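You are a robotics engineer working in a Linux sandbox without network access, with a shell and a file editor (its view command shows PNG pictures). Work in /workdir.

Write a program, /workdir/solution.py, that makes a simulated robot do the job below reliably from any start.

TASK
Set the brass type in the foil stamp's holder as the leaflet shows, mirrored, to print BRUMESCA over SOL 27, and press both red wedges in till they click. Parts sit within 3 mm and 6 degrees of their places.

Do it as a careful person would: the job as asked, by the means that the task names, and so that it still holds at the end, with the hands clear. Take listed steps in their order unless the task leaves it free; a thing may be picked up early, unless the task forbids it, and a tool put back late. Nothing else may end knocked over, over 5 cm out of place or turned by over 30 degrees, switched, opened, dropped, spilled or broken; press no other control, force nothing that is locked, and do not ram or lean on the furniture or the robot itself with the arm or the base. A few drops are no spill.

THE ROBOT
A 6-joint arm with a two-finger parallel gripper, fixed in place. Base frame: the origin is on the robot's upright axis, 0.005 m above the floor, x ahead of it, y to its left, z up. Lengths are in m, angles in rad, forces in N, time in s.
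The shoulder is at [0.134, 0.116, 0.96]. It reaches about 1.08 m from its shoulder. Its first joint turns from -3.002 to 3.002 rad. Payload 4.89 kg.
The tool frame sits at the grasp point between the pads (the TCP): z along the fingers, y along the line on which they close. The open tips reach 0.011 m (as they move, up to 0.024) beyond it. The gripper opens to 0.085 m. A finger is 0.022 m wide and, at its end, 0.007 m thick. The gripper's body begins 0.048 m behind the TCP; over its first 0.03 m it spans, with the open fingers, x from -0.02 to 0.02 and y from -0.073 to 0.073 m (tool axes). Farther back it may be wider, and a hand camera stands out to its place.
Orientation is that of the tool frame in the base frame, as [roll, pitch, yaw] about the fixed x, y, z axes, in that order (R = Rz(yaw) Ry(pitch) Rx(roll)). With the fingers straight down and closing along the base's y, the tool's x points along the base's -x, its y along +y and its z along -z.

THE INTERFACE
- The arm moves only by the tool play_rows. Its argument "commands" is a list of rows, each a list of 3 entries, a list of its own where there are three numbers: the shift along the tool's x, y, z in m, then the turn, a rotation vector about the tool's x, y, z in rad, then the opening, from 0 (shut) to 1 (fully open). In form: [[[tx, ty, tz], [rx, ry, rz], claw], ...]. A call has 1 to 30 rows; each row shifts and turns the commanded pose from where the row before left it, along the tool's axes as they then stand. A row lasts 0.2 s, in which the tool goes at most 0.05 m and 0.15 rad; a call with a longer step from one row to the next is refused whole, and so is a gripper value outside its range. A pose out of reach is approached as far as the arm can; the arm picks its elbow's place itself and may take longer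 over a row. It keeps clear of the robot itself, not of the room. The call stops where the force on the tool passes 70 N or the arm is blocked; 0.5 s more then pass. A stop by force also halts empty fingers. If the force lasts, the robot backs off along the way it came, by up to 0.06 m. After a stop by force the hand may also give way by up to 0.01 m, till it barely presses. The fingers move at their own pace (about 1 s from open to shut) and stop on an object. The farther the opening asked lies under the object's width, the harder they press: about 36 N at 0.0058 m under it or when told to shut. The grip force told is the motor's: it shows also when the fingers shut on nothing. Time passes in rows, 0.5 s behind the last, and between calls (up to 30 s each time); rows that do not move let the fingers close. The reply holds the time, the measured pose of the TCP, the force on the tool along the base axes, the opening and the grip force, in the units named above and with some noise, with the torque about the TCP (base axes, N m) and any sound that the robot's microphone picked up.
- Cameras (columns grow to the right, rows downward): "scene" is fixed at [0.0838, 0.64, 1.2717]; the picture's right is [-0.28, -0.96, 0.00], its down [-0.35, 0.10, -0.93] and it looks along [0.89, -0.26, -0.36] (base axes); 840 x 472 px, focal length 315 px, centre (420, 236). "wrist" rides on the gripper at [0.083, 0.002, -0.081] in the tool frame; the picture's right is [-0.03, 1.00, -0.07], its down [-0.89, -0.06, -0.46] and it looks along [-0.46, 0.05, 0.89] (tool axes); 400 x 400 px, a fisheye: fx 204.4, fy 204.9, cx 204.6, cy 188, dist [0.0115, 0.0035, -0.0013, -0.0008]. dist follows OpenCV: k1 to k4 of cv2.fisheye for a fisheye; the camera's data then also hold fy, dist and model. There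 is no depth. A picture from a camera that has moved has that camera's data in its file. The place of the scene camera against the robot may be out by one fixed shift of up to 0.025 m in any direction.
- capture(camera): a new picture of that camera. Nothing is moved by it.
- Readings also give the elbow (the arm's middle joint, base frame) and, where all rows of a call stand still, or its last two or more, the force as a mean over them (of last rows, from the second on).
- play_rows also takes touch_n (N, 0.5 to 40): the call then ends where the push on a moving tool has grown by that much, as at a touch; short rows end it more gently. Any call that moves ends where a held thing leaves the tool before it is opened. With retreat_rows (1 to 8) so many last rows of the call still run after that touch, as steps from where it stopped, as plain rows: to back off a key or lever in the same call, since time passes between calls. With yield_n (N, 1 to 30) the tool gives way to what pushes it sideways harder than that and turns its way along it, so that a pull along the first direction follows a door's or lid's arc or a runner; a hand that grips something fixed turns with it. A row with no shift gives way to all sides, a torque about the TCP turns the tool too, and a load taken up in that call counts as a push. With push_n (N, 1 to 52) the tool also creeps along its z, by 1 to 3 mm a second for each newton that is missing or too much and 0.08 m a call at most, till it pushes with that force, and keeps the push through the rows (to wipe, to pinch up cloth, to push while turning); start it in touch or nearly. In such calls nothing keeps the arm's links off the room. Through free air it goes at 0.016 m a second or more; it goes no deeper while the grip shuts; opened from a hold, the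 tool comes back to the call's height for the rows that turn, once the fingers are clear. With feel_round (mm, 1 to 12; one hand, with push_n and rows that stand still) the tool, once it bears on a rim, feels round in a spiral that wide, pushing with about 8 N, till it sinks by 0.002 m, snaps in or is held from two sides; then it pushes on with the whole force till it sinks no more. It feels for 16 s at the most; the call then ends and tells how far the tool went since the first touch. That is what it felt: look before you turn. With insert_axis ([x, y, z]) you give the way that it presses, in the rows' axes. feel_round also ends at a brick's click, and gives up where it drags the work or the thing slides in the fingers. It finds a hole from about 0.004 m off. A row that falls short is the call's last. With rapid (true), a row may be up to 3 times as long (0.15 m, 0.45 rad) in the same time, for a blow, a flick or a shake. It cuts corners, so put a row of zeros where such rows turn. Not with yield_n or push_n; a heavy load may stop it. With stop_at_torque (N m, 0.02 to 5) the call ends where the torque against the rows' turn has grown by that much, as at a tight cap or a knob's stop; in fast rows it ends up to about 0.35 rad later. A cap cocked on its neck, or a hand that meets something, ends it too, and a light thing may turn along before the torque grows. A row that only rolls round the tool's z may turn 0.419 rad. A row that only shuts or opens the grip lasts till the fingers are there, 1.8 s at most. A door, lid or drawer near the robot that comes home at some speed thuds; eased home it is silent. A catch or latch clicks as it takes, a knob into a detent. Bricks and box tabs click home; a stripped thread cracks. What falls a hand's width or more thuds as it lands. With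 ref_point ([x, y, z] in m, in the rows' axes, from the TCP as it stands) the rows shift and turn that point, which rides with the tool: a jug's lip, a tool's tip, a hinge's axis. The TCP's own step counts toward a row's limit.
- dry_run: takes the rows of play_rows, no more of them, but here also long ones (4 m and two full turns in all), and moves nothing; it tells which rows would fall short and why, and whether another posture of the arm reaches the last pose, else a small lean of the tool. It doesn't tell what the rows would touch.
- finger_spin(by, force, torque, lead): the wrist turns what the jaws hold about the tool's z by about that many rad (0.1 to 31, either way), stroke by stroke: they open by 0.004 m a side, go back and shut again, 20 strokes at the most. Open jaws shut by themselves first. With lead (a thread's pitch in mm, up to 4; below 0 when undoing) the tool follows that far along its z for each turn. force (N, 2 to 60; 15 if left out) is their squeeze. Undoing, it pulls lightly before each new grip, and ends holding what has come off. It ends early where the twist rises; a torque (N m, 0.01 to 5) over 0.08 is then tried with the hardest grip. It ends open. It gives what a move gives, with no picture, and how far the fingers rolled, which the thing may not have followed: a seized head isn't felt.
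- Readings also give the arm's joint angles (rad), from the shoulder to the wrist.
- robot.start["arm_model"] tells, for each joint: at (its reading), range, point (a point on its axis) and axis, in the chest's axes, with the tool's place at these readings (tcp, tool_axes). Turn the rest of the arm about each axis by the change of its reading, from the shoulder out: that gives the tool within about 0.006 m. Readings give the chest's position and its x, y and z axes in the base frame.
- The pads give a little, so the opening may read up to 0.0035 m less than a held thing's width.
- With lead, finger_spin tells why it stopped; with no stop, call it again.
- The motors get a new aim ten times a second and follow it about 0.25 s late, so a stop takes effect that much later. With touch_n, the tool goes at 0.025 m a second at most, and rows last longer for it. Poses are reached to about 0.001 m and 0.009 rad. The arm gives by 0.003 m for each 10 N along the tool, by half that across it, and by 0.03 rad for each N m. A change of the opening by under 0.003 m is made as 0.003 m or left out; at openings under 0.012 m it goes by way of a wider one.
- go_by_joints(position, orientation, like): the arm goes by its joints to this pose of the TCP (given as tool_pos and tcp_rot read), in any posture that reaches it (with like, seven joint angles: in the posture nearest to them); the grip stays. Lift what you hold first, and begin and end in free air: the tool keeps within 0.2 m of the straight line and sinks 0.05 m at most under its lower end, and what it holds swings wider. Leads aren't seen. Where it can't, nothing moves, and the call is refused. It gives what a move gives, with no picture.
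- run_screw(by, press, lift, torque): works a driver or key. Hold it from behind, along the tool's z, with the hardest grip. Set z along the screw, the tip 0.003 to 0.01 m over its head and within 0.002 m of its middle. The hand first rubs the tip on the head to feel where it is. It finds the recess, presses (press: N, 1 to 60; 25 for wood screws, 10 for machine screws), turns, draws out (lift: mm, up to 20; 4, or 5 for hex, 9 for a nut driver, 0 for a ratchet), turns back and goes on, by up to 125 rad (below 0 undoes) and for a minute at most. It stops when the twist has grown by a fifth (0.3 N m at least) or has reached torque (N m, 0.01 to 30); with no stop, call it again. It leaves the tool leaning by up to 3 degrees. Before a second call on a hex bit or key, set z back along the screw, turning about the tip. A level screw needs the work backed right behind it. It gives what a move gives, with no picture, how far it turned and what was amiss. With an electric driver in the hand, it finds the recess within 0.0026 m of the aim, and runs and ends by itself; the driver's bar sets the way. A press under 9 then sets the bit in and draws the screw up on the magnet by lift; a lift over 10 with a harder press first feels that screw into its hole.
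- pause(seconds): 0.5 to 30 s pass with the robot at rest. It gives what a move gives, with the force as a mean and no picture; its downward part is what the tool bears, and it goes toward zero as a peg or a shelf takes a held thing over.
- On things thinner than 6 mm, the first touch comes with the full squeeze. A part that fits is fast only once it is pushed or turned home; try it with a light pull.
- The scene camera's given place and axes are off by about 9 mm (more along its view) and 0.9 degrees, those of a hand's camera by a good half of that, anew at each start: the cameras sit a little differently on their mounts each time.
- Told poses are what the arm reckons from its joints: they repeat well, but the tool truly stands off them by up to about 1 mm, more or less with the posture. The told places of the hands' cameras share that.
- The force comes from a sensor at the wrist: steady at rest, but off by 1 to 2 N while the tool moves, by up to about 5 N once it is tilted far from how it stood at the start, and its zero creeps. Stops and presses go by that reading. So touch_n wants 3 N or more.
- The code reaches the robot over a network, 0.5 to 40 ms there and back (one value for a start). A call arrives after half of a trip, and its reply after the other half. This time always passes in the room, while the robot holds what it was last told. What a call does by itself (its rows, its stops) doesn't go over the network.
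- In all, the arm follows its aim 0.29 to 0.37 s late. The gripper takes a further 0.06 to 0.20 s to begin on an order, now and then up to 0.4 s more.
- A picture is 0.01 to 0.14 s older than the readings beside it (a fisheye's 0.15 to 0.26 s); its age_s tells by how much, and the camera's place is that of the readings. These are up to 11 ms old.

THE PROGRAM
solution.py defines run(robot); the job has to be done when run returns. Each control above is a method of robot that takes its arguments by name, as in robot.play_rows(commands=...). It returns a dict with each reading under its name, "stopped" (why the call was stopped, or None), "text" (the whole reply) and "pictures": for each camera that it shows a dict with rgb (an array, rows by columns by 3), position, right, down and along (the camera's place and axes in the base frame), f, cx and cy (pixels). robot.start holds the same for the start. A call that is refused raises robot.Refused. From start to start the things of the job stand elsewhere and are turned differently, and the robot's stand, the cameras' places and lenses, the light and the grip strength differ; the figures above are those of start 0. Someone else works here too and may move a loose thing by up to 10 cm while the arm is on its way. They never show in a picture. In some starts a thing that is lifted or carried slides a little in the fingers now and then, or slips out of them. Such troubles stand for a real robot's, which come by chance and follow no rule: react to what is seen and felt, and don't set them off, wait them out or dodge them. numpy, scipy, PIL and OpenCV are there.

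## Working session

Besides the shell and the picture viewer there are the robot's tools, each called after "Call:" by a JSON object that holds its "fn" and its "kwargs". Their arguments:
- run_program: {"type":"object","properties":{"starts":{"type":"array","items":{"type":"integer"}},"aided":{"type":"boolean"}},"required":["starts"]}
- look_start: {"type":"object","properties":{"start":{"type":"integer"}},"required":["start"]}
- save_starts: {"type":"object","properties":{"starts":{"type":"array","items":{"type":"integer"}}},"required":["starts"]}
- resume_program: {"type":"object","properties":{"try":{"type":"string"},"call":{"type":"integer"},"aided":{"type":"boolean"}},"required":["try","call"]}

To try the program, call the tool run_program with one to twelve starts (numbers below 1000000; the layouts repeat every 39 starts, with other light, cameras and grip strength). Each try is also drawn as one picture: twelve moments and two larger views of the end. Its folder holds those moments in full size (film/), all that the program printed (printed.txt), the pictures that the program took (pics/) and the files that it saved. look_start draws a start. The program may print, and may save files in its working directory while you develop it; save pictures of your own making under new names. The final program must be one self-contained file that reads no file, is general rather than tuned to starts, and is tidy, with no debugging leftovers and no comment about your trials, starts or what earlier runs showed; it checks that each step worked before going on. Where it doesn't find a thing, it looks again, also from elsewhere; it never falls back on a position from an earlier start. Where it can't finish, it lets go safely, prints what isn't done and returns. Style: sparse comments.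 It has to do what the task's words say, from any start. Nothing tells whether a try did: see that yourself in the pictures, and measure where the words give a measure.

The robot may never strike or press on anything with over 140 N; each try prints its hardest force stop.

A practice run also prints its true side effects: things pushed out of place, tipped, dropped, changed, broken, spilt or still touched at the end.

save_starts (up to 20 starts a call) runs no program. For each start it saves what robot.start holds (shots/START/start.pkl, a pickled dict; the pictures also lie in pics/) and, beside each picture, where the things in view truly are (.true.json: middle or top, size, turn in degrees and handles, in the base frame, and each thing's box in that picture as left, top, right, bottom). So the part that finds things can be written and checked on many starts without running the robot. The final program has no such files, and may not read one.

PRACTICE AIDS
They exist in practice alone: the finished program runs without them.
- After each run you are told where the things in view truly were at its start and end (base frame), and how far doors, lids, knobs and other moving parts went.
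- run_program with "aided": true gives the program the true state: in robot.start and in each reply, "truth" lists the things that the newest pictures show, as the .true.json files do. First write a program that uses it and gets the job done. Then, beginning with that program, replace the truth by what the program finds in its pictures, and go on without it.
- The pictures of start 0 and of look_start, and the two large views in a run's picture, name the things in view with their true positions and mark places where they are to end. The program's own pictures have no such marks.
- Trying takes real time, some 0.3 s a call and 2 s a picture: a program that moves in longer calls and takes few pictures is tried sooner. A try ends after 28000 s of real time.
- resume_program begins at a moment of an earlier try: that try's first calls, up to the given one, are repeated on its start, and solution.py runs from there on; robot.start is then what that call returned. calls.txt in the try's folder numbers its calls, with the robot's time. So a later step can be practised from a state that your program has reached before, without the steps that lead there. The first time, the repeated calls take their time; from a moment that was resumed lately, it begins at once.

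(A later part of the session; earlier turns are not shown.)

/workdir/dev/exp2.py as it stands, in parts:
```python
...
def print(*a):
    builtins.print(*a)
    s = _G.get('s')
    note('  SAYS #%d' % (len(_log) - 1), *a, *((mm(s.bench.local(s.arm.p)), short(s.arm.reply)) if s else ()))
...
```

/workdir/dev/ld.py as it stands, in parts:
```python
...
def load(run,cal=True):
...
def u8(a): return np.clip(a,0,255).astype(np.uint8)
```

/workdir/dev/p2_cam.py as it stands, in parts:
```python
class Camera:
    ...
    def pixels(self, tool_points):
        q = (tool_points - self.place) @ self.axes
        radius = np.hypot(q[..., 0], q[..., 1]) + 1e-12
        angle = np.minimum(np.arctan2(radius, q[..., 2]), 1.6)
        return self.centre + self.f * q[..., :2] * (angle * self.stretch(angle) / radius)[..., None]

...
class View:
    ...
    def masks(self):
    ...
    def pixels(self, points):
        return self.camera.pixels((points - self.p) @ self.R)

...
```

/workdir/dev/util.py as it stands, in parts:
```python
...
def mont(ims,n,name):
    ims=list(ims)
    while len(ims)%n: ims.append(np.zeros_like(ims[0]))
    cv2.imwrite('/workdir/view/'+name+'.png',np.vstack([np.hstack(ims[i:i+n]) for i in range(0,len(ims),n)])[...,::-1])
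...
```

```bash
cd /workdir && cat dev/p7_bench.py dev/p8_plan.py
```

```text
# In the holder's frame: the room that the heated last and its leads take up, and the bench's top.
EQUIPMENT = np.array([((0.402, 0.061, -1), (1, 1, 0.08)), ((0.408, 0.082, -1), (1, 1, 0.185)),
                      ((0.383, -0.135, -1), (1, -0.016, 0.015))])
WORK_AREA = ((-0.448, -0.218), (0.45, 0.33))
CARRY = 0.085


class Part:
    """A patch of brass or red on the bench; sort and axes are known once it has been inspected."""

    def __init__(self, colour, p, view):
        self.colour, self.p, self.view = colour, p, view
        self.sort = self.R = self.readings = None
        self.askew = False
        self.failures = self.moves = 0


def box_distance(q, boxes):
    return outside(np.maximum(boxes[:, 0] - q[:, None], q[:, None] - boxes[:, 1])).min(axis=1)


def outside(excess):
    return norm(np.maximum(excess, 0), axis=-1) + np.minimum(excess.max(axis=-1), 0)


@lru_cache(maxsize=None)
def hand_balls(opening):
    """Balls (middle and radius, in the tool frame) that cover the fingers, the gripper's body and the camera."""
    half, tip = opening / 2, tip_reach(opening)
    balls = [(0, 0, -0.09, 0.043), (0, 0, -0.13, 0.048), (0, 0, -0.18, 0.05), (0.08, 0, -0.09, 0.036)]
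    for x, y in product((-1, 1), repeat=2):
        outer_link = np.linspace((0.008, half + 0.026, tip - 0.049, 0.007), (0.008, 0.056 + 0.1 * opening, -0.078, 0.01), 5)
        inner_link = np.linspace((0.013, half + 0.008, tip - 0.045, 0.007), (0.013, 0.016, -0.065, 0.007), 3)
        pad = [(across, half + side * (0.007 + 0.14 * back), tip - back, 0)
               for across, back, side in product((0.004, 0.011), (0, 0.012, 0.025, 0.038), (0, 1))]
        balls.append(np.vstack([outer_link, inner_link, pad]) * [x, y, 1, 1])
    return np.vstack(balls)


def coarseness(view, p):
    d = view.eye - p
    return norm(d) ** 2 / max(d[2], 1e-3)


class Bench:
    """What lies where around the holder, and how much room that leaves for the arm."""

    def __init__(self, arm, holder, leaflet):
        self.arm, self.holder, self.leaflet = arm, holder, leaflet
        self.level, self.axes = holder[2], turn(2, holder[3])
        self.marks = [self.point(MARK - half, y, 0.01) for y, half in CHANNELS]
        self.loose, self.set = [], []

    def local(self, points):
        return into_frame(self.holder, points)

    def point(self, x, y, z):
        return from_frame(self.holder, [x, y, z])

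    def furniture_distance(self, points):
        x, y, z = into_frame(self.leaflet, points).T
        width, depth, height = LEAFLET_SIZE
        front = z * np.sin(LEAFLET_LEAN) - y * np.cos(LEAFLET_LEAN)
        leaflet = outside(np.column_stack([abs(x) - width / 2, front, y - depth, z - height]))
        return np.minimum(leaflet - 0.001, box_distance(self.local(points), EQUIPMENT))

    def holder_distance(self, q):
        boxes = [((-x, -y, -1), (x, y, z)) for x, y, z in (PLATE, (*EAR[:2], 0.009))]
        boxes += [((-half - END_RAIL, y - RAIL_OUTER, -1), (half + END_RAIL, y + RAIL_OUTER, RAIL_TOP)) for y, half in CHANNELS]
        boxes += [self.local(part.p) + np.outer([-1, 1], [0.008, 0.01, 0.012]) for part in self.set]
        return box_distance(q, np.array(boxes))

    def beside_holder(self, p):
        """How far a point lies outside the holder's outline."""
        return np.minimum(*(outside(abs(self.local(p)[..., :2]) - size[:2]) for size in (PLATE, EAR)))

    def parts_distance(self, q, but):
        others = self.local(np.array([part.p for part in self.loose if part is not but] + [-UP]))
        d = q[:, None] - others
        return outside(np.dstack([norm(d[..., :2], axis=2) - 0.013, d[..., 2] - 0.012])).min(axis=1)

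    def gap(self, p, R, opening, but=None):
        """The least room around the arm at a pose; -1 out of reach."""
        if not self.arm.reaches(p, R):
            return -1.0
        balls = hand_balls(round(opening, 3))
        links = self.arm.links(p, R)
        points = np.vstack([p + balls[:, :3] @ R.T, links])
        q = self.local(points)
        room = np.min([q[:, 2], self.furniture_distance(points), self.holder_distance(q), self.parts_distance(q, but)], axis=0)
        return float(np.min(room - np.append(balls[:, 3], [0.06] * len(links))))

    def route(self, goal, but=None):
        """Poses from where the arm is to a goal, drawn back and up as far as the way needs."""
        arm = self.arm
        opening = max(arm.opening, arm.width)
        retreats = ((0, 0), (0.02, 0.01), (0.06, 0.01), (0.12, 0.02), (0.06, 0.1), (0.2, 0.04), (0.3, 0.08))
        ends = (arm.aim_p, arm.aim_R), goal
        stops = {(k, i): (p + self.axes @ [0, -np.clip(self.local(p)[1] + 0.15, 0, back), up], R)
                 for k, (p, R) in enumerate(ends) for i, (back, up) in enumerate(retreats)}
        front = self.point(0, -0.13, 0.13)
        roll = np.mean([arm.posture(*end)[5] for end in ends])
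        stops["front"] = front, pointing(arm.posture(front, pointing(0))[0] + np.pi + roll)

        @lru_cache(maxsize=None)
        def leg_room(a, b):
            return min(self.gap(*pose, opening, but) for pose in arm.path(stops[b], stops[a], step=0.015))

        wanted = max(min(0.008, *(self.gap(*end, opening, but) - 0.001 for end in ends)), 0)
        best = (-0.004, None)
        for via, i, j in sorted(product((0, 1), *[range(len(retreats))] * 2), key=lambda way: sum(way) + 3 * way[0]):
            way = list(dict.fromkeys([(0, 0), (0, i), *["front"] * via, (1, j), (1, 0)]))
            room = min(map(leg_room, way, way[1:]))
            if room > best[0]:
                best = room, [pose for a, b in zip(way, way[1:]) for pose in arm.path(stops[b], stops[a])]
            if room >= wanted:
                break
        if best[1] is None:
            raise Trouble("there is no free way for the arm")
        return best[1]

    def vantage(self, target, offset):
        """Places near target + offset for the camera, each with the tool's axes; handiest first."""
        arm, options = self.arm, []
        home = (arm.shoulder - target) * [1, 1, 0]
        facing = arm.posture(target, pointing(0))[0] + np.pi
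        roll = arm.posture(arm.aim_p, arm.aim_R)[5]
        for nearer, aside, higher in product((0, 0.025, 0.05, 0.09, 0.14), (0, 0.04, -0.04, 0.09, -0.09), (0, 0.02, 0.05)):
            eye = target + offset + nearer * home / norm(home) + self.axes @ [aside, 0, higher]
            if self.in_sight(eye, target):
                for lean, yaw in product((0, 0.3, 0.55, -0.25), np.append(np.linspace(-2.9, 2.9, 15), roll)):
                    cost = 30 * (nearer + abs(aside)) + 20 * higher + abs(lean) + 0.12 * abs(yaw - roll) + 0.05 * abs(yaw)
                    options.append((cost, eye, facing + yaw, lean))
        return ((eye, pointing(yaw, lean)) for _, eye, yaw, lean in sorted(options, key=lambda option: option[0]))

    def free_spots(self, part):
        """Places on the bench with room to take a part anew, best first."""
        q = grid(np.array([-0.04, -0.06, 0.01]), np.eye(3), 34, 13, 0.015).reshape(-1, 3)
        spots = from_frame(self.holder, q * [1, 1, 0])
        room = np.minimum(self.holder_distance(q), self.parts_distance(q, part))
        out = norm((spots - self.arm.shoulder)[:, :2], axis=1)
        cost = norm(spots - part.p, axis=1) + 1.3 * norm(q, axis=1) - 15 * np.minimum(room, 0.05)
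        chosen = []
        for i in np.argsort(cost + 0.06 * max(part.moves - 1, 0) * np.random.default_rng(part.moves).random(len(q))):
            if room[i] > 0.03 and 0.48 < out[i] < 0.86 and all(norm(spots[i] - s) > 0.04 for s in chosen):
                chosen.append(spots[i])
        return chosen[:12]

    def in_sight(self, eye, p):
        room = self.furniture_distance(np.linspace(p, eye, 25))
        return room.min() >= np.clip(0.8 * room[0], 0.004, 0.014)

    def shows(self, view, p):
        q, eye = self.local(p), self.local(view.eye)
        behind = (eye + (q - eye) * eye[2] / (eye[2] - q[2]))[:2]
        if coarseness(view, p) > 0.55 or np.any(behind < WORK_AREA[0]) or np.any(behind > WORK_AREA[1]):
            return False
        return self.in_sight(view.eye, p) and view.sample(view.grey, grid(p, np.eye(3), 5, 5, 0.007))[1].all()

    def cover(self, view, solids, margin):
        """The pixels that known solids take up."""
        mask = np.zeros(view.clear.shape, np.uint8)
        for sort, p, R in solids:
            if coarseness(view, p) < 1.2:
                polygon = [np.int32(np.round(outline(view, sort, p, R)))]
                cv2.polylines(cv2.fillPoly(mask, polygon, 1), polygon, True, 1, 2 * margin)
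        return mask > 0

    def patches(self, view, colour):
        """The middles of the patches of a colour that may be loose parts."""
        free = view.free
        if colour == "red":
            free = free & ~self.cover(view, [(BLANK, mark, self.axes) for mark in self.marks], 2)
        mask = view.masks[colour] * free.repeat(2, axis=0).repeat(2, axis=1)
        count, labels, stats, _ = cv2.connectedComponentsWithStats(mask)
        for label in np.flatnonzero((stats[:, 4] > 60) & (stats[:, 4] < 30000) & (np.arange(count) > 0)):
            patch = (labels == label).astype(np.uint8)
            uv = cv2.findNonZero(patch)[:, 0].astype(np.float32) / 2
            pixel = norm(view.on_level(*uv.mean(axis=0).astype(int), self.level + 0.012) - view.eye) / view.camera.f[0]
            thickness = cv2.distanceTransform(patch, cv2.DIST_L2, 3).max() * pixel
            if not 0.5e-4 < len(uv) * pixel ** 2 / 4 < 25e-4 or (colour == "red" and thickness < 0.007):
                continue
            if view.plain[cv2.dilate(patch, np.ones((17, 17))) > cv2.dilate(patch, np.ones((9, 9)))].mean() < 0.35:
                continue
            along = uv @ np.linalg.eigh(np.cov(uv.T))[1][:, 1]
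            for piece in np.array_split(uv[np.argsort(along)], max(1, int(np.ptp(along) * pixel / 0.021))):
                p = view.on_level(*np.int32(cv2.minEnclosingCircle(piece)[0]), self.level + 0.012)
                if min(cv2.minAreaRect(piece)[1]) * pixel > 0.008 and self.shows(view, p):
                    yield p

    def carve(self, groups, part):
        """The largest ball near a part that is clear of the holder and of its colour in all views: radius and middle."""
        layer = grid(np.array([*part.p[:2], self.level]), np.eye(3), 51, 51, 0.0015).reshape(-1, 3)
        layer = layer[(self.beside_holder(layer) < 0.005) | (norm((layer - part.p)[:, :2], axis=1) < 0.01)]
        places = layer + np.arange(0.008, 0.052, 0.0015)[:, None, None] * UP
        radius = np.where([self.holder_distance(self.local(layer)) < 0.0065 for layer in places], 0, np.inf)
        for views in groups:
            least = np.full(radius.shape, np.inf)
            for view in views:
                depth, seen = view.sample(view.solids[part.colour], places)
                least[seen] = np.minimum(least, depth * norm(places - view.eye, axis=2) / view.camera.f[0])[seen]
            radius = np.minimum(radius, np.nan_to_num(least, posinf=0))
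        return radius.max(), places.reshape(-1, 3)[radius.argmax()]

    def forget(self, part, around=0.0):
        self.loose = [other for other in self.loose if other is not part
                      and (other.colour != part.colour or norm((other.p - part.p)[:2]) >= around)]

    def update(self, view, held=None):
        def gone(part):
            depth = view.sample(view.depths[part.colour], part.p[None, None])[0][0, 0]
            return part is not held and depth * norm(view.eye - part.p) < -1.5 and self.shows(view, part.p)

        view.free = view.clear & ~self.cover(view, [(part.sort, part.p, part.R) for part in self.set], 3)
        self.loose = [part for part in self.loose if not gone(part)]
        for colour in ("brass", "red"):
            for p in self.patches(view, colour):
                if held and norm(view.pixels(p) - view.pixels(held.p)) < 40:
                    continue
                twins = [part for part in self.loose if part.colour == colour and norm((part.p - p)[:2]) < 0.015]
                if not twins:
                    self.loose.append(Part(colour, p, view))
                elif twins[0].sort is None and coarseness(view, p) < 1.1 * coarseness(twins[0].view, p):
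                    twins[0].p, twins[0].view, twins[0].readings = p, view, None
                    self.loose = [part for part in self.loose if part not in twins[1:]]
ROOM = 0.0025
SLACK = 0.011
SET_BACK = 0.0058
LEANS = (0, -0.3, -0.48, -0.58, 0.3, 0.5, 0.65, 0.8, 0.9, 1.0, 1.1)


class Grasp:
    """A pose for closing the fingers. A rough grasp leaves it open how the part comes to lie between them."""

    def __init__(self, tip, R, width, skew=0.0, rough=False):
        self.p, self.R, self.width, self.skew, self.rough = tip - tip_reach(width) * R[:, 2], R, width, skew, rough
        self.opening = width * np.cos(skew) + 0.021 * abs(np.sin(skew)) + SLACK


def above(bench, p):
    return np.array([p[0], p[1], max(bench.level + CARRY, p[2] + 0.03)])


def room_for(bench, p, R, opening, part):
    room = bench.gap(p, R, opening, part)
    return room if room < -0.01 else min(room, bench.gap(above(bench, p), R, opening, part))


def setting_grasp(bench, part):
    """An upright grasp that leaves free the side which will meet the line, or None."""
    if part.askew or part.sort == SLUG or part.R[2, 2] < 0.97:
        return None
    foot = part.p - rest_height(part.sort, part.R) * UP
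    options = []
    for flip, side, height in product((0, np.pi) if part.sort in REVERSIBLE else (0,), (0, np.pi),
                                      (0.0115,) if part.sort == BLANK else (0.0125, 0.0155)):
        yaw = heading(part.R[:, 0]) + flip
        grasp = Grasp(foot + turn(2, yaw) @ [-SET_BACK, 0, height], pointing(yaw + side), 0.02)
        room = room_for(bench, grasp.p, grasp.R, grasp.opening, part)
        if room >= ROOM:
            cost = 100 * height - 200 * min(room, 0.008) + 0.1 * abs(bench.arm.posture(grasp.p, grasp.R)[5])
            options.append((cost, grasp, yaw))
    if not options:
        return None
    _, grasp, yaw = min(options, key=lambda option: option[0])
    part.R = turn(2, yaw)
    return grasp


def moving_grasps(part):
    """Grasps across a part's level axes with the turn about each that stands it up, plainest first."""
    foot = part.p - rest_height(part.sort, part.R) * UP
    top = np.ptp(corners(part.sort) @ part.R[2])
    tries = part.failures + max(part.moves - 2, 0)
    options, variety = [], np.random.default_rng(tries)
    for axis, side in product(np.argsort(abs(part.R[2]))[:2], (-1, 1)):
        if abs(part.R[2, axis]) > 0.35:
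            continue
        yaw, width = heading(part.R[:, axis]) + side * np.pi / 2, np.ptp(corners(part.sort)[:, axis])
        tilt = np.arctan2(part.R[:, 2] @ turn(2, yaw)[:, 0], part.R[2, 2])
        turns = [] if axis == 2 else [(0, tilt)] if abs(tilt) < 1.7 else [(0, tilt - np.sign(tilt) * np.pi / 2)]
        if axis == 2 or abs(tilt) > 0.8:
            turns.append((6 + 2 * (axis == 2), 0))
        if part.askew:
            width = 0.023
        for (detour, swing), skew, lean, along, lift in product(
                turns, np.linspace(-0.78, 0.78, 9), LEANS, np.linspace(-0.01, 0.01, 11), (0, 0.003, 0.006, 0.009)):
            height = max(0.008, 0.0035 + 0.011 * abs(np.sin(lean))) + lift
            if -0.6 < lean + swing < 1.12 and height < top - 0.0025 and min(abs(skew), abs(swing)) < 0.5:
                cost = detour + abs(lean) + 3 * abs(skew) + 150 * abs(along - 0.006 * np.sin(lean)) + 150 * lift
                cost += min(tries, 3) * variety.random()
                options.append((cost, yaw + skew, lean, along, height, width, skew, swing))
    for cant, (_, yaw, lean, along, height, width, skew, swing) in product((0, 0.17, -0.17), sorted(options)):
        if not cant or abs(swing) < 0.5:
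            tip, R = foot + turn(2, yaw) @ [along, 0, height], turn(2, yaw) @ turn(0, cant) @ pointing(0, lean)
            yield Grasp(tip, R, width, skew, part.askew or cant or abs(skew) > 0.5), swing


def levelled(R):
    """The nearest axes with which the fingers close along a level line."""
    return spin(np.arcsin(R[2, 1]) * turn(2, heading(R[:, 1]))[:, 1]) @ R


def hold_of(part, grasp):
    """A part's middle and axes in the tool frame once the fingers have squared it up."""
    return (part.p - grasp.p) @ grasp.R * [1, 0, 1], levelled(grasp.R).T @ turn(2, grasp.skew) @ part.R


def landing(bench, part, hold, R, opening, spots, least=-0.004):
    """The tool's pose that stands a held part on one of the spots, tilted like R; or None."""
    height = rest_height(part.sort, R @ hold[1]) - (R @ hold[0])[2]
    balls = hand_balls(round(opening, 3))
    under = np.min(height + balls[:, :3] @ R[2] - balls[:, 3])
    if under < least:
        return None
    height += max(0.004 - under, 0)
    for spot in spots:
        options = []
        for yaw in np.arange(16) * np.pi / 8:
            turned = turn(2, yaw) @ R
            p = spot - (turned @ hold[0]) * [1, 1, 0] + height * UP
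            room = room_for(bench, p, turned, opening, part)
            if room >= ROOM:
                pitch, _, roll = bench.arm.posture(p, turned)[3:]
                # A part left lying is easiest to stand up with its head towards the robot.
                away = (turned @ hold[1])[:2, 2] @ (spot - bench.arm.shoulder)[:2]
                options.append((0.3 * abs(wrap(yaw)) + 0.2 * abs(roll) + abs(pitch) + 3 * away, (p, turned)))
        if options:
            return min(options, key=lambda option: option[0])[1]
    return None


def plan_move(bench, part):
    """A grasp, and the tool's tilt for putting the part down, that bring it nearer to being set."""
    spots = bench.free_spots(part)
    best, least = None, -0.004
    for grasp, swing in moving_grasps(part):
        room = room_for(bench, grasp.p, grasp.R, grasp.opening, part)
        if room >= least:
            R = levelled(grasp.R) @ turn(1, swing)
            if landing(bench, part, hold_of(part, grasp), R, grasp.opening, spots, ROOM):
                best, least = (grasp, R), min(room + 0.0015, ROOM)
                if room >= ROOM:
                    break
    if best is None:
        raise Trouble("the hand cannot get at it")
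    return best
```

```bash
cd /workdir && cat dev/build.sh dev/sum.sh dev/ed.py dev/ld.py dev/exp2.py dev/devlog.py dev/fin.py py; ls; ls runs | tail -30
```

```text
#!/bin/bash
cd /workdir
python3 - "$@" <<'P'
import sys,glob
parts=sorted(glob.glob('dev/p[0-9]*.py'))
txt=[open(p).read().rstrip('\n') for p in parts]
lib=txt[0]+'\n\n'+'\n\n\n'.join(txt[1:])+'\n'
open('dev/lib.py','w').write(lib)
open('solution.py','w').write(lib+''.join('\n\n'+open(p).read() for p in sys.argv[1:]))
P
python3 -m py_compile solution.py
#!/bin/bash
cd /workdir/runs
n=${1:-$(ls | tail -1 | cut -c1-3)}
for d in ${n}_*; do echo "## $d $(tail -1 $d/notes.txt | cut -c1-150) $(grep -c 'Both lines' $d/notes.txt)"; grep -E "SAYS|CRASH|Error|RETRY|NO |ASKEW|ROUGH|carve|HEARD|SURVEY|inspect #[0-9]+ None" $d/notes.txt | grep -v "HEARD snap {'push\|(-0.02, 0.21)\|Both lines" | cut -c1-${3:-150} | (head -${2:-12}; cat >/dev/null); done
def sub(path, a, b):
    path='/workdir/dev/'+path
    s=open(path).read(); assert s.count(a)==1, (path,a,s.count(a)); open(path,'w').write(s.replace(a,b))
def between(path, a, b, new):
    path='/workdir/dev/'+path
    s=open(path).read(); i=s.index(a); j=s.index(b,i) if b else len(s); open(path,'w').write(s[:i]+new+s[j:])
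import sys,glob,pickle; sys.path.insert(0,'/workdir/dev')
from lib import *
from util import mont
np.set_printoptions(suppress=True,linewidth=200,legacy='1.25')
def load(run,cal=True):
    L=pickle.load(open((glob.glob(f'/workdir/runs/{run}/log.pkl')+glob.glob(f'/workdir/runs/{run}*/log.pkl'))[0],'rb'))
    cam=Camera(L[0][4],L[0][1],L[0][2]);pose=None
    for l in L:
        if l[0]=='result':
            pose=l[1]
            if cal: cam.correct(l[2])
    V=[]
    for l in L:
        if l[0]!='result':
            v=View(cam,l[4]['rgb'],l[1],l[2],l[3]);v.tag=l[0];v.truth=l[5];v.pic=l[4];V.append(v)
    return V,pose
def u8(a): return np.clip(a,0,255).astype(np.uint8)
def wrapm(cls, name, after=None, before=None):
    f = getattr(cls, name)
    def g(self, *a, **k):
        if before: before(self, *a, **k)
        r = 'EXC'
        try:
            r = f(self, *a, **k)
            return r
        finally:
            if after: after(self, r, *a, **k)
    setattr(cls, name, g)
_G = {}
wrapm(Rig, '__init__', lambda self, r, robot: _G.update(rig=self))
wrapm(Setter, '__init__', lambda self, r, rig: (_G.update(s=self), note('holder', rig.holder.round(4), rig.camera.error.round(4), mm(self.bench.local(rig.leaflet[:3])))))
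def near_truth(p):
    return [t for t in _log[-1][5] or [] if norm((np.array(t['centre']) - p)[:2]) < 0.012]
def n_inspect(self, r, part):
    note('  inspect #%d' % (len(_log) - 1), part.sort, 'ASKEW' * part.askew, mm(self.bench.local(part.p)), None if part.R is None else part.R[2].round(1) + 0, [(t['name'], mm(part.p - t['centre']).tolist(), t['tilt']) for t in near_truth(part.p)], len(self.bench.loose))
wrapm(Searcher, 'inspect', n_inspect)
wrapm(Bench, 'carve', lambda self, r, g, part: note('    carve #%d' % (len(_log) - 1), part.colour, mm(r[0]), mm(self.local(r[1])), [len(x) for x in g]))
wrapm(Searcher, 'survey', lambda self, r, *a: note('  SURVEY #%d' % (len(_log) - 1), a, len(self.bench.loose)))
wrapm(Setter, 'fill_slot', None, lambda self: note('==', len(self.bench.set), SLOTS[len(self.bench.set)][0], self.arm.reply['time_s']))
def n_take(self, r, part, g):
    note('  take', np.round(self.arm.posture(g.p, g.R), 2), 'ROUGH' * bool(g.rough), 'skew', round(g.skew, 2), 'w', mm(g.width), mm(self.arm.width), 'room', mm(room_for(self.bench, g.p, g.R, g.opening, part)), 'grip', self.arm.reply['grip_force'])
wrapm(Setter, 'take', n_take)
def b_insert(self, place): _G['seat'] = []
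wrapm(Arm, 'reach', lambda self, r, *a, **k: k.get('step') == 0.0016 and _G['seat'].append(_G['s'].bench.local(self.p + self.R @ _G['s'].hold[0])))
wrapm(Setter, 'insert', lambda self, r, place: note('  insert #%d' % (len(_log) - 1), 'seat', [mm(s - place).tolist() for s in _G['seat']], 'RETRY' * (len(_G['seat']) > 1)), b_insert)
def n_track(self, r, view, part, **k):
    if r is None or norm(r - part.p) > 0.001: note('    track #%d' % view.index, None if r is None else mm((r - part.p) @ self.bench.axes))
wrapm(Setter, 'track', n_track)
wrapm(Setter, 'sits', lambda self, r, view, i: r or note('  sits #%d' % view.index, i, 'NO '))
wrapm(Setter, 'press', lambda self, r: note('  PRESS', self.arm.clicks, self.locked))
def short(reply): return '%s f%s w%s %s' % (reply['time_s'], reply['force'], reply['grip_width'], (reply['stopped'] or '')[:70])
def print(*a):
    builtins.print(*a)
    s = _G.get('s')
    note('  SAYS #%d' % (len(_log) - 1), *a, *((mm(s.bench.local(s.arm.p)), short(s.arm.reply)) if s else ()))
def n_play(self, r, poses, **o):
    if self.reply.get('heard'): note('  HEARD', self.reply['heard'], o, self.reply['time_s'])
wrapm(Arm, 'play', n_play)
_run = run
def run(robot):
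    t0 = time.process_time()
    try:
        _run(robot)
        rig = _G['rig']
        note('END', rig.arm.reply['time_s'], len(_log), round(time.process_time() - t0))
    except Exception:
        note('CRASH', traceback.format_exc())
    finally:
        save_log(_G['rig'])
import pickle, time, builtins, traceback
np.set_printoptions(suppress=True, linewidth=200, legacy='1.25')
_f = open('notes.txt', 'w')
_log = []
def note(*a): builtins.print(*a, file=_f, flush=True)
def mm(v): return np.round(np.array(v) * 1000, 1)
def _picture(self):
    r = self.robot.capture(camera='wrist')
    if not _log: _log.append(('start', np.array(self.robot.start['tool_pos']), Rotation.from_euler('xyz', self.robot.start['tcp_rot']).as_matrix(), self.robot.start['grip_width'], self.robot.start['pictures']['wrist'], self.robot.start.get('truth')))
    import sys
    _log.append((sys._getframe(1).f_code.co_name + '/' + sys._getframe(2).f_code.co_name, self.arm.p, self.arm.R, self.arm.width, r['pictures']['wrist'], r.get('truth')))
    v = View(self.camera, r['pictures']['wrist']['rgb'], self.arm.p, self.arm.R, self.arm.width)
    v.truth, v.index = r.get('truth'), len(_log) - 1
    return v
Rig.picture = _picture
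def save_log(rig):
    pickle.dump(_log + [('result', rig.holder, rig.camera.error, rig.leaflet)], open('log.pkl', 'wb'))
from ld import *
import os
NAMES={'two':'2','seven':'7','four':'4'}
def sort_of(t): return WEDGE if 'wedge' in t['name'] else BLANK if 'blank' in t['name'] else NAMES.get(t['name'].split()[1],t['name'].split()[1].upper())
for d in sorted(glob.glob(f'/workdir/runs/{sys.argv[1]}_*')):
    L=pickle.load(open(d+'/log.pkl','rb'));pose=L[-1][1];T=L[-2][5] or [];worst=[0,0];miss=[]
    for s,pl in SLOTS:
        c=[(norm(into_frame(pose,np.array(t['centre']))-pl),t) for t in T if sort_of(t)==s]
        e,t=min(c,key=lambda x:x[0],default=(1,None))
        if e>0.003: miss.append(s);continue
        a=abs(wrap(np.radians(t['yaw'])-pose[3]));a=np.degrees(min(a,np.pi-a) if s in REVERSIBLE else a)
        worst=[max(worst[0],e),max(worst[1],a,t['tilt'])]
    print(os.path.basename(d),'worst %.1f mm %.1f deg'%(worst[0]*1000,worst[1]),'MISSING %s'%miss if miss else 'all in')
#!/bin/bash
PYTHONPATH=/workdir/dev:$PYTHONPATH OMP_NUM_THREADS=1 OPENBLAS_NUM_THREADS=1 python3 "$@"
__pycache__
dev
pics
py
runs
shots
solution.py
start0
view
008_start0
008_start10
008_start2
008_start3
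008_start6
008_start8
009_start0
010_start0
011_start0
012_start1
012_start2
012_start3
012_start6
012_start8
012_start9
014_start11
014_start12
014_start13
014_start14
014_start15
014_start16
014_start17
014_start18
014_start4
014_start7
015_start16
015_start18
015_start5
015_start9
016_start9
```

```bash
cd /workdir && cut -c1-200 runs/015_start9/notes.txt | head -90; ls runs/016_start9; cat runs/016_start9/notes.txt | head
```

```text
holder [ 0.4992  0.5627  0.7378 -0.1195] [-0.0015  0.0009 -0.0082  0.0001 -0.0016 -0.0002] [  0.  127.5   0. ]
  SURVEY #16 (-0.02, 0.21) 18
== 0 B 55.6
  inspect #17 B  [ 90.6 -79.   12. ] [0. 0. 1.] [('letter b slug', [-0.3, -0.5, -0.2], 0)] 18
  take [ 0.55  0.59  0.77 -0.    0.   -0.49]  skew 0.0 w 20.0 19.9 room 6.3 grip 35.4
  insert #19 seat [[-4.0, -0.1, 0.1]] 
== 1 R 87.8
  inspect #21 R  [-386.5  -33.8   12. ] [0. 0. 1.] [('letter r slug', [0.4, 0.3, -0.2], 0)] 17
  take [ 1.25  0.46  0.77 -0.    0.   -0.83]  skew 0.0 w 20.0 19.9 room 13.4 grip 35.8
  insert #23 seat [[-3.7, 0.1, 0.0]] 
== 2 U 116.9
  inspect #25 U  [-11.3 -78.7  12. ] [0. 0. 1.] [('letter u slug', [-0.4, 0.9, -0.2], 0)] 16
  take [ 0.64  0.52  0.77 -0.    0.    1.36]  skew 0.0 w 20.0 19.9 room 10.9 grip 35.8
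  insert #27 seat [[-3.8, 0.4, 0.2]] 
== 3 M 147.2
  inspect #29 M  [-346.5  129.3   12. ] [0. 0. 1.] [('letter m slug', [0.7, 0.4, -0.2], 0)] 15
  take [ 1.25  0.63  0.77 -0.    0.   -1.39]  skew 0.0 w 20.0 19.9 room 13.4 grip 35.8
    track #31 [-1.2 -0.   0. ]
  insert #31 seat [[-3.6, 0.2, 2.3]] 
== 4 E 176.0
  inspect #33 E  [ 128.  -106.3   12. ] [0. 0. 1.] [('letter e slug', [-0.4, 1.0, -0.2], 0)] 14
  take [ 0.48  0.6   0.77 -0.    0.   -0.73]  skew 0.0 w 20.0 12.3 room 13.4 grip 0.1
  SAYS #34 E: it did not lift [ 133.  -106.4   84.9] 187.9 f[1.0, 1.0, 0.5] w0.0123 stopped in row 4: the held thing left the tool; the commanded pose is 
== 4 E 192.8
  inspect #43 None  [ 145.8 -107.6   12. ] None [('letter e slug', [-2.8, 0.5, 3.8], 90)] 14
  inspect #46 blank  [-126.1  -56.     9. ] [0. 0. 1.] [('blank slug', [-0.6, 0.2, -0.2], 0)] 14
  SURVEY #52 (0.04, 0.19) 14
  inspect #59 None  [ 146.5 -109.3   12. ] None [('letter e slug', [-2.3, -1.2, 3.8], 90)] 14
  SURVEY #65 (-0.06, 0.18) 14
  inspect #72 None  [ 146.7 -107.4   12. ] None [('letter e slug', [-1.9, 0.6, 3.8], 90)] 14
  inspect #73 L  [ -41.8 -121.1   12. ] [0. 0. 1.] [('letter l slug', [0.3, -0.5, -0.2], 0)] 14
  inspect #74 O  [-20.1  97.5  12. ] [0. 0. 1.] [('letter o slug', [-0.1, -0.0, -0.2], 0)] 15
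  inspect #75 None  [  33.4 -138.3   12. ] None [] 14
  SURVEY #81 (-0.12, 0.22) 14
  inspect #88 None  [ 146.4 -108.9   12. ] None [('letter e slug', [-2.4, -0.8, 3.8], 90)] 14
  inspect #89 2  [ 208.1 -134.2   12. ] [0. 0. 1.] [('figure two slug', [-0.2, 0.6, -0.2], 0)] 14
  inspect #90 7  [ 171.8 -106.6   12. ] [0. 0. 1.] [('figure seven slug', [0.1, 0.4, -0.2], 0)] 14
  inspect #91 A  [  28.6 -116.4   12. ] [0. 0. 1.] [('letter a slug', [-0.2, -0.2, -0.2], 0)] 14
  inspect #92 C  [-232.    24.1   12. ] [0. 0. 1.] [('letter c slug', [-1.2, 0.3, -0.2], 0)] 14
  inspect #93 S  [  39.1 -173.1   12. ] [0. 0. 1.] [('letter s slug', [-0.6, 0.2, -0.2], 0)] 14
  inspect #94 P  [-233.8  -63.    12. ] [0. 0. 1.] [('letter p slug', [-0.4, 0.1, -0.2], 0)] 14
  inspect #95 4  [255.9  -8.4  12. ] [0. 0. 1.] [] 14
  inspect #96 S  [ 311.8 -108.9   12. ] [0. 0. 1.] [('letter s slug', [-0.1, 0.5, -0.2], 0)] 14
  inspect #97 O  [-20.7  97.1  12. ] [0. 0. 1.] [('letter o slug', [-0.7, -0.4, -0.2], 0)] 14
  inspect #98 L  [ -42.1 -121.1   12. ] [0. 0. 1.] [('letter l slug', [-0.0, -0.5, -0.2], 0)] 14
  inspect #101 blank  [-125.7  -56.4    9. ] [0. 0. 1.] [('blank slug', [-0.3, -0.3, -0.2], 0)] 14
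  SAYS #101 E: it is not to be seen [-257.8   36.3   67.2] 377.6 f[1.0, 0.1, 0.1] w0.0403 
== 4 E 380.8
  SURVEY #108 (0.04, 0.19) 14
  SURVEY #114 (-0.06, 0.18) 14
  inspect #121 None  [ 145.9 -107.7   12. ] None [('letter e slug', [-2.7, 0.5, 3.8], 90)] 14
  SURVEY #125 (-0.12, 0.22) 14
  SAYS #125 E: the arm was stopped on its way [-373.1 -205.1  145. ] 452.2 f[0.6, 0.9, 0.7] w0.0403 
== 4 E 455.7
  SURVEY #132 (0.04, 0.19) 14
  SURVEY #138 (-0.06, 0.18) 14
  SURVEY #144 (-0.12, 0.22) 14
  inspect #151 None  [ 145.1 -107.3   12. ] None [('letter e slug', [-3.5, 0.9, 3.8], 90)] 14
  inspect #152 O  [-20.2  97.3  12. ] [0. 0. 1.] [('letter o slug', [-0.2, -0.2, -0.2], 0)] 14
  inspect #153 A  [  28.9 -116.6   12. ] [0. 0. 1.] [('letter a slug', [0.1, -0.5, -0.2], 0)] 14
  inspect #154 L  [ -41.5 -120.7   12. ] [0. 0. 1.] [('letter l slug', [0.6, -0.2, -0.2], 0)] 14
  inspect #157 blank  [-125.5  -55.7    9. ] [0. 0. 1.] [('blank slug', [0.0, 0.3, -0.2], 0)] 14
  inspect #158 S  [  39.6 -173.2   12. ] [0. 0. 1.] [('letter s slug', [-0.1, -0.0, -0.2], 0)] 14
  inspect #159 7  [ 172.1 -106.3   12. ] [0. 0. 1.] [('figure seven slug', [0.5, 0.7, -0.2], 0)] 14
  inspect #160 C  [-231.4   24.5   12. ] [0. 0. 1.] [('letter c slug', [-0.6, 0.6, -0.2], 0)] 14
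  inspect #161 P  [-233.5  -63.1   12. ] [0. 0. 1.] [('letter p slug', [-0.2, -0.1, -0.2], 0)] 14
  inspect #162 2  [ 208.5 -134.1   12. ] [0. 0. 1.] [('figure two slug', [0.3, 0.8, -0.2], 0)] 14
  inspect #163 4  [257.   -8.6  12. ] [0. 0. 1.] [] 14
  inspect #164 S  [ 312.9 -108.9   12. ] [0. 0. 1.] [('letter s slug', [0.9, 0.3, -0.2], 0)] 14
  SAYS #164 E: it is not to be seen [ 387.3 -133.2   65.8] 566.9 f[0.7, 0.7, 1.3] w0.0403 
== 4 E 571.1
  SURVEY #171 (0.04, 0.19) 14
  SURVEY #177 (-0.06, 0.18) 14
  SURVEY #183 (-0.12, 0.22) 14
  inspect #190 None  [ 146.9 -108.1   12. ] None [('letter e slug', [-1.8, -0.1, 3.8], 90)] 14
  inspect #191 O  [-20.1  97.6  12. ] [0. 0. 1.] [('letter o slug', [-0.1, 0.0, -0.2], 0)] 14
  inspect #192 A  [  28.6 -116.1   12. ] [0. 0. 1.] [('letter a slug', [-0.2, -0.0, -0.2], 0)] 14
  inspect #193 L  [ -41.4 -120.5   12. ] [0. 0. 1.] [('letter l slug', [0.8, 0.0, -0.2], 0)] 14
  inspect #196 blank  [-125.4  -56.1    9. ] [0. 0. 1.] [('blank slug', [0.0, 0.0, -0.2], 0)] 14
  inspect #197 S  [  39.4 -173.1   12. ] [0. 0. 1.] [('letter s slug', [-0.3, 0.1, -0.2], 0)] 14
  inspect #198 7  [ 172.4 -106.3   12. ] [0. 0. 1.] [('figure seven slug', [0.7, 0.7, -0.2], 0)] 14
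  inspect #199 C  [-231.2   24.5   12. ] [0. 0. 1.] [('letter c slug', [-0.4, 0.7, -0.2], 0)] 14
  inspect #200 P  [-233.5  -63.2   12. ] [0. 0. 1.] [('letter p slug', [-0.1, -0.2, -0.2], 0)] 14
  inspect #201 2  [ 208.7 -134.2   12. ] [0. 0. 1.] [('figure two slug', [0.4, 0.6, -0.2], 0)] 14
  inspect #202 4  [257.1  -8.5  12. ] [0. 0. 1.] [] 14
  inspect #203 S  [ 312.8 -109.    12. ] [0. 0. 1.] [('letter s slug', [0.9, 0.2, -0.2], 0)] 14
  SAYS #203 E: it is not to be seen [ 388.8 -133.    67.5] 676.1 f[0.2, 0.7, 0.3] w0.0403 
== 4 E 679.2
  SURVEY #210 (0.04, 0.19) 14
  SURVEY #216 (-0.06, 0.18) 14
calls.txt
film
film.png
notes.txt
printed.txt
solution.py
```

```bash
cd /workdir && cat dev/util.py dev/lay.py && cat > /tmp/a.py <<'E'
from ld import *
V,pose=load('015_start9')
t=[t for t in V[43].truth if t['name']=='letter e slug'][0];print(t)
c=np.array(t['centre']);ims=[]
for i in range(36,44):
    v=V[i];u,w=v.pixels(c).astype(int)
    im=cv2.resize(u8(v.rgb),None,fx=2,fy=2)
    cs,_=cv2.findContours(v.masks['brass'],cv2.RETR_LIST,cv2.CHAIN_APPROX_NONE)
    im=cv2.resize(im,None,fx=2,fy=2)
    cv2.drawContours(im,[k*2 for k in cs],-1,(0,255,0),1)
    im=cv2.getRectSubPix(im,(360,360),(4.*u,4.*w));cv2.putText(im,f'{i} {v.tag}',(4,14),0,0.45,(255,0,0));ims.append(im)
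mont(ims,4)
E
./py /tmp/a.py
```

```text
import pickle, json, numpy as np, cv2
from scipy.spatial.transform import Rotation as Ro
def proj(c,P):
    M=np.array([c['right'],c['down'],c['along']])
    q=(np.asarray(P)-c['position'])@M.T
    r=np.hypot(q[...,0],q[...,1])+1e-12
    if 'dist' in c:
        t=np.arctan2(r,q[...,2]);k=c['dist'];t2=t*t
        d=t*(1+t2*(k[0]+t2*(k[1]+t2*(k[2]+t2*k[3]))))/r
    else: d=1/q[...,2]
    return np.stack([c['cx']+c['f']*d*q[...,0],c['cy']+c.get('fy',c['f'])*d*q[...,1]],-1)
def plane(c,o,ex,ey,w,h,res):
    u,v=np.meshgrid((np.arange(w)-w/2+.5)*res,(np.arange(h)-h/2+.5)*res)
    P=np.array(o)+u[...,None]*np.array(ex)+v[...,None]*np.array(ey)
    m=proj(c,P).astype(np.float32)
    return cv2.remap(c['rgb'],m[...,0],m[...,1],cv2.INTER_CUBIC)
def undist(c,n=800,half=1.0):
    return plane(c,c['position']+c['along'],c['right'],c['down'],n,n,2*half/n)
def mont(ims,n,name):
    ims=list(ims)
    while len(ims)%n: ims.append(np.zeros_like(ims[0]))
    cv2.imwrite('/workdir/view/'+name+'.png',np.vstack([np.hstack(ims[i:i+n]) for i in range(0,len(ims),n)])[...,::-1])
def rays(c,uv):
    uv=np.asarray(uv,float)
    x=(uv[...,0]-c['cx'])/c['f'];y=(uv[...,1]-c['cy'])/c['fy']
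    d=np.hypot(x,y)+1e-12;t=d.copy();k=c['dist']
    for _ in range(8):
        t2=t*t;t=d/(1+t2*(k[0]+t2*(k[1]+t2*(k[2]+t2*k[3]))))
    return np.stack([np.sin(t)*x/d,np.sin(t)*y/d,np.cos(t)],-1)
def axes(c): return np.array([c['right'],c['down'],c['along']]).T
def fix(c,x):
    M=axes(c);M2=M@Ro.from_rotvec(x[3:6]).as_matrix()
    d=dict(c);d['position']=c['position']+M@x[:3];d['right'],d['down'],d['along']=M2.T
    if len(x)>6: d['f']=c['f']*(1+x[6]);d['fy']=c['fy']*(1+x[6]);d['cx']=c['cx']+x[7]*100;d['cy']=c['cy']+x[8]*100
    return d
def selfcal(cs,intr=False):
    from scipy.optimize import least_squares
    sift=cv2.SIFT_create(contrastThreshold=0.015)
    mx=np.max([c['rgb'].max(2) for c in cs],0)
    md=np.percentile([c['rgb'].min(2) for c in cs],85,axis=0)
    mask=cv2.erode((md>95).astype(np.uint8),np.ones((9,9)))
    F=[]
    for c in cs:
        k,d=sift.detectAndCompute(cv2.cvtColor(c['rgb'],cv2.COLOR_RGB2GRAY),mask)
        F.append((np.array([p.pt for p in k])-0.25,d,np.array([p.size for p in k])))
    bf=cv2.BFMatcher();Ms=[]
    for i in range(len(cs)):
        for j in range(i):
            if np.linalg.norm(cs[i]['position']-cs[j]['position'])<0.02: continue
            m=[(a.queryIdx,a.trainIdx) for a,b in bf.knnMatch(F[i][1],F[j][1],k=2) if a.distance<0.7*b.distance and F[i][2][a.queryIdx]<12]
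            if len(m)>5:
                m=np.array(m);Ms.append((i,j,F[i][0][m[:,0]],F[j][0][m[:,1]]))
    def res(x):
        C=[fix(c,x) for c in cs];out=[]
        for i,j,a,b in Ms:
            ra=rays(C[i],a)@axes(C[i]).T;rb=rays(C[j],b)@axes(C[j]).T;t=C[j]['position']-C[i]['position']
            na=np.cross(t,ra);nb=np.cross(t,rb)
            out.append(200*(na*rb).sum(1)/np.sqrt((na**2).sum(1)+(nb**2).sum(1)))
        return np.concatenate(out)
    x=np.zeros(9 if intr else 6)
    for s in (3,1,0.3): x=least_squares(res,x,loss='cauchy',f_scale=s,x_scale=0.01).x
    r=res(x);print('n',len(r),'med',np.median(abs(r)),np.round(x,4))
    return x
def gn(res,x,scale,iters=4,eps=1e-5):
    x=np.array(x,float)
    for _ in range(iters):
        r=res(x);J=np.column_stack([(res(x+e)-r)/eps for e in np.eye(len(x))*eps]);dx=np.zeros(len(x))
        for _ in range(6):
            w=1/(1+((r+J@dx)/scale)**2)
            dx=-np.linalg.solve((J.T*w)@J+1e-3*np.eye(len(x)),(J.T*w)@r)
        x+=dx
    return x
from ld import *
D={}
for k,v in pickle.load(open('/workdir/dev/layouts.pkl','rb')).items():
    if v and (v[0]%39 not in D or len(v[2])>=len(D[v[0]%39][2])): D[v[0]%39]=v
class FakeRobot:
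    def __init__(s,n): s.start=pickle.load(open(f'/workdir/shots/{n}/start.pkl','rb'))
def bench_of(n):
    b=Bench(Arm(FakeRobot(n)),D[n][1],pickle.load(open('/workdir/dev/leaf.pkl','rb'))[n])
    for t in D[n][2]:
        if 'slug' not in t['name'] and 'wedge' not in t['name']: continue
        sort=WEDGE if 'wedge' in t['name'] else BLANK if 'blank' in t['name'] else {'two':'2','seven':'7','four':'4'}.get(t['name'].split()[1],t['name'].split()[1].upper())
        p=Part(colour_of(sort),np.array(t['centre']),None);p.sort=sort;p.t=t
        b.loose.append(p)
    return b
if __name__=='__main__':
    img=np.full((640,1100,3),255,np.uint8)
    def px(q): return int(550+q[0]*1000),int(380-q[1]*1000)
    cv2.rectangle(img,px((-.1,-.05)),px((.1,.05)),(0,0,0),1)
    cv2.rectangle(img,px((-.21,.1275)),px((.21,.33)),(0,0,0),1)
    cv2.rectangle(img,px((.401,.06)),px((.6,.33)),(0,0,0),1)
    for n in sorted(D):
        b=bench_of(n)
        print(n,b.local(b.arm.shoulder)[:2].round(2),end=' ')
        for p in b.loose:
            q=b.local(p.p); d=norm((p.p-b.arm.shoulder)[:2])
            cv2.circle(img,px(q),3,(255,0,0) if p.t['tilt']>30 else (0,0,255),-1 if p.sort==WEDGE else 1)
            if q[1]>0.08 or d>0.92 or d<0.42 or q[0]>0.37: cv2.putText(img,f'{n}:{d:.2f}',px(q),0,0.4,(0,0,0))
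    mont([img],1,'a')
def runs_by_layout():
    out={}
    for k,v in sorted(pickle.load(open('/workdir/dev/layouts.pkl','rb')).items()):
        if v: out[v[0]%39]=k
    return out
def mosaic(V,pose,pitch=0.0025):
    P=grid(from_frame(pose,[0.02,0.06,0]),turn(2,pose[3]),int(1.04/pitch),int(0.62/pitch),pitch)
    best=np.full(P.shape[:2],9.);im=np.zeros(P.shape,np.float32)
    for v in V:
        s,seen=v.sample(v.rgb,P)
        d=v.eye-P;c=np.sum(d*d,axis=2)/d[...,2]
        m=seen&(c<best);im[m]=s[m];best[m]=c[m]
    px=lambda x,y:(int((x-0.02)/pitch+P.shape[1]/2),int(P.shape[0]/2-(y-0.06)/pitch))
    return u8(im[::-1]).copy(),px
def crop(v,p,col='brass',size=120,out=300):
    c=v.pixels(p)*2+.5;im=cv2.resize(u8(v.rgb),None,fx=2,fy=2,interpolation=cv2.INTER_CUBIC)
    im=u8(im*(0.6+0.4*v.clear.repeat(2,0).repeat(2,1))[...,None]).copy()
    if col: cv2.drawContours(im,cv2.findContours(v.masks[col],0,1)[0],-1,(0,255,0))
    cv2.circle(im,tuple(np.int32(c)),1,(0,0,255),-1)
    return cv2.resize(cv2.getRectSubPix(im,(size,size),tuple(map(float,c))),(out,out))
{'name': 'letter e slug', 'centre': [0.634, 0.438, 0.746], 'size': [0.016, 0.02, 0.024], 'yaw': -10.0, 'tilt': 90, 'foot_top_z': [0.738, 0.754]}Traceback (most recent call last):
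  File "/tmp/a.py", line 12, in <module>
    mont(ims,4)
    ~~~~^^^^^^^
TypeError: mont() missing 1 required positional argument: 'name'
```

View /workdir/view/a.png

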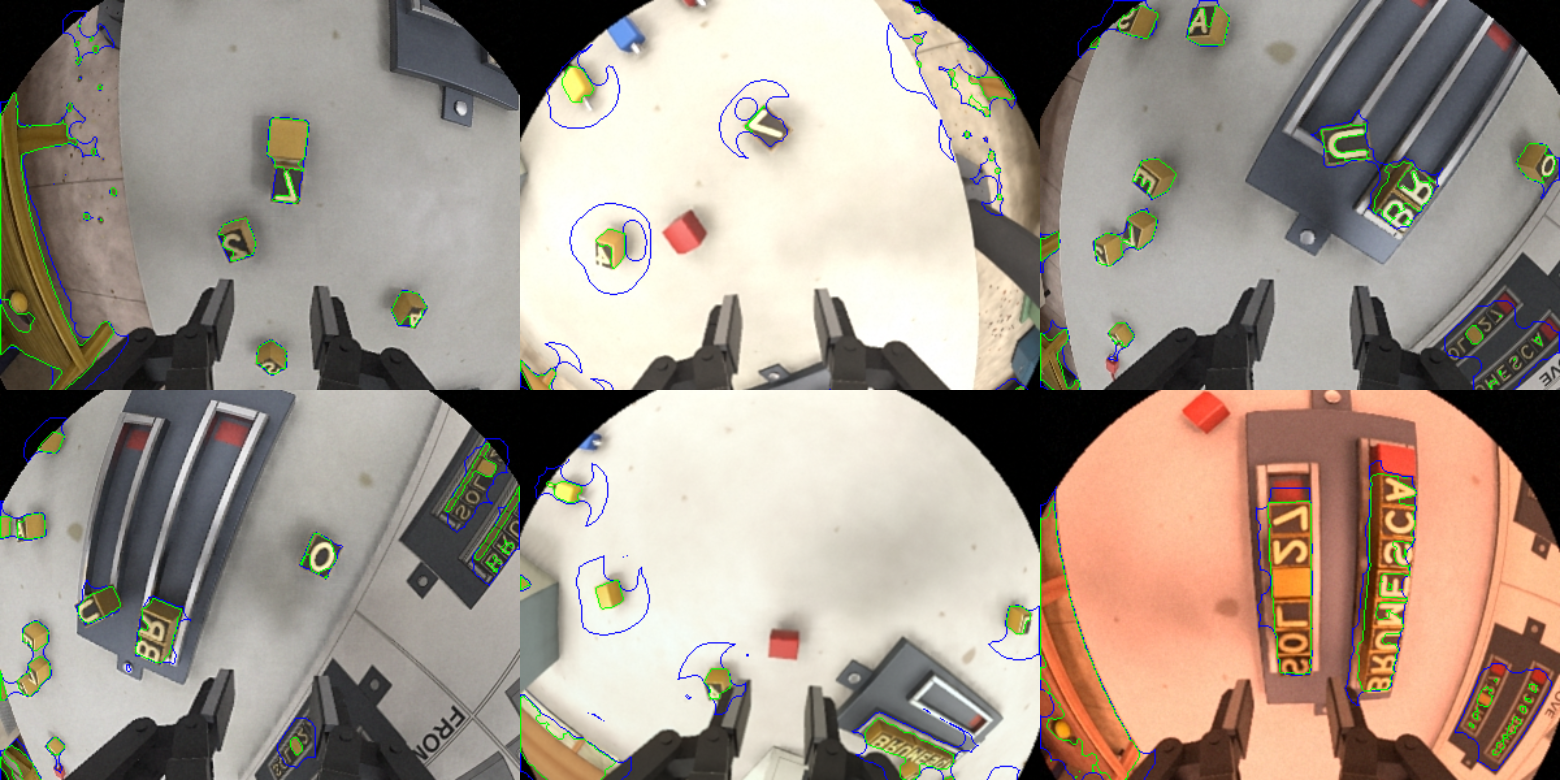

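```bash
cd /workdir && sed -i "s/mont(ims,4)/mont(ims,4,'a')/" /tmp/a.py && ./py /tmp/a.py
```

```text
{'name': 'letter e slug', 'centre': [0.634, 0.438, 0.746], 'size': [0.016, 0.02, 0.024], 'yaw': -10.0, 'tilt': 90, 'foot_top_z': [0.738, 0.754]}
```

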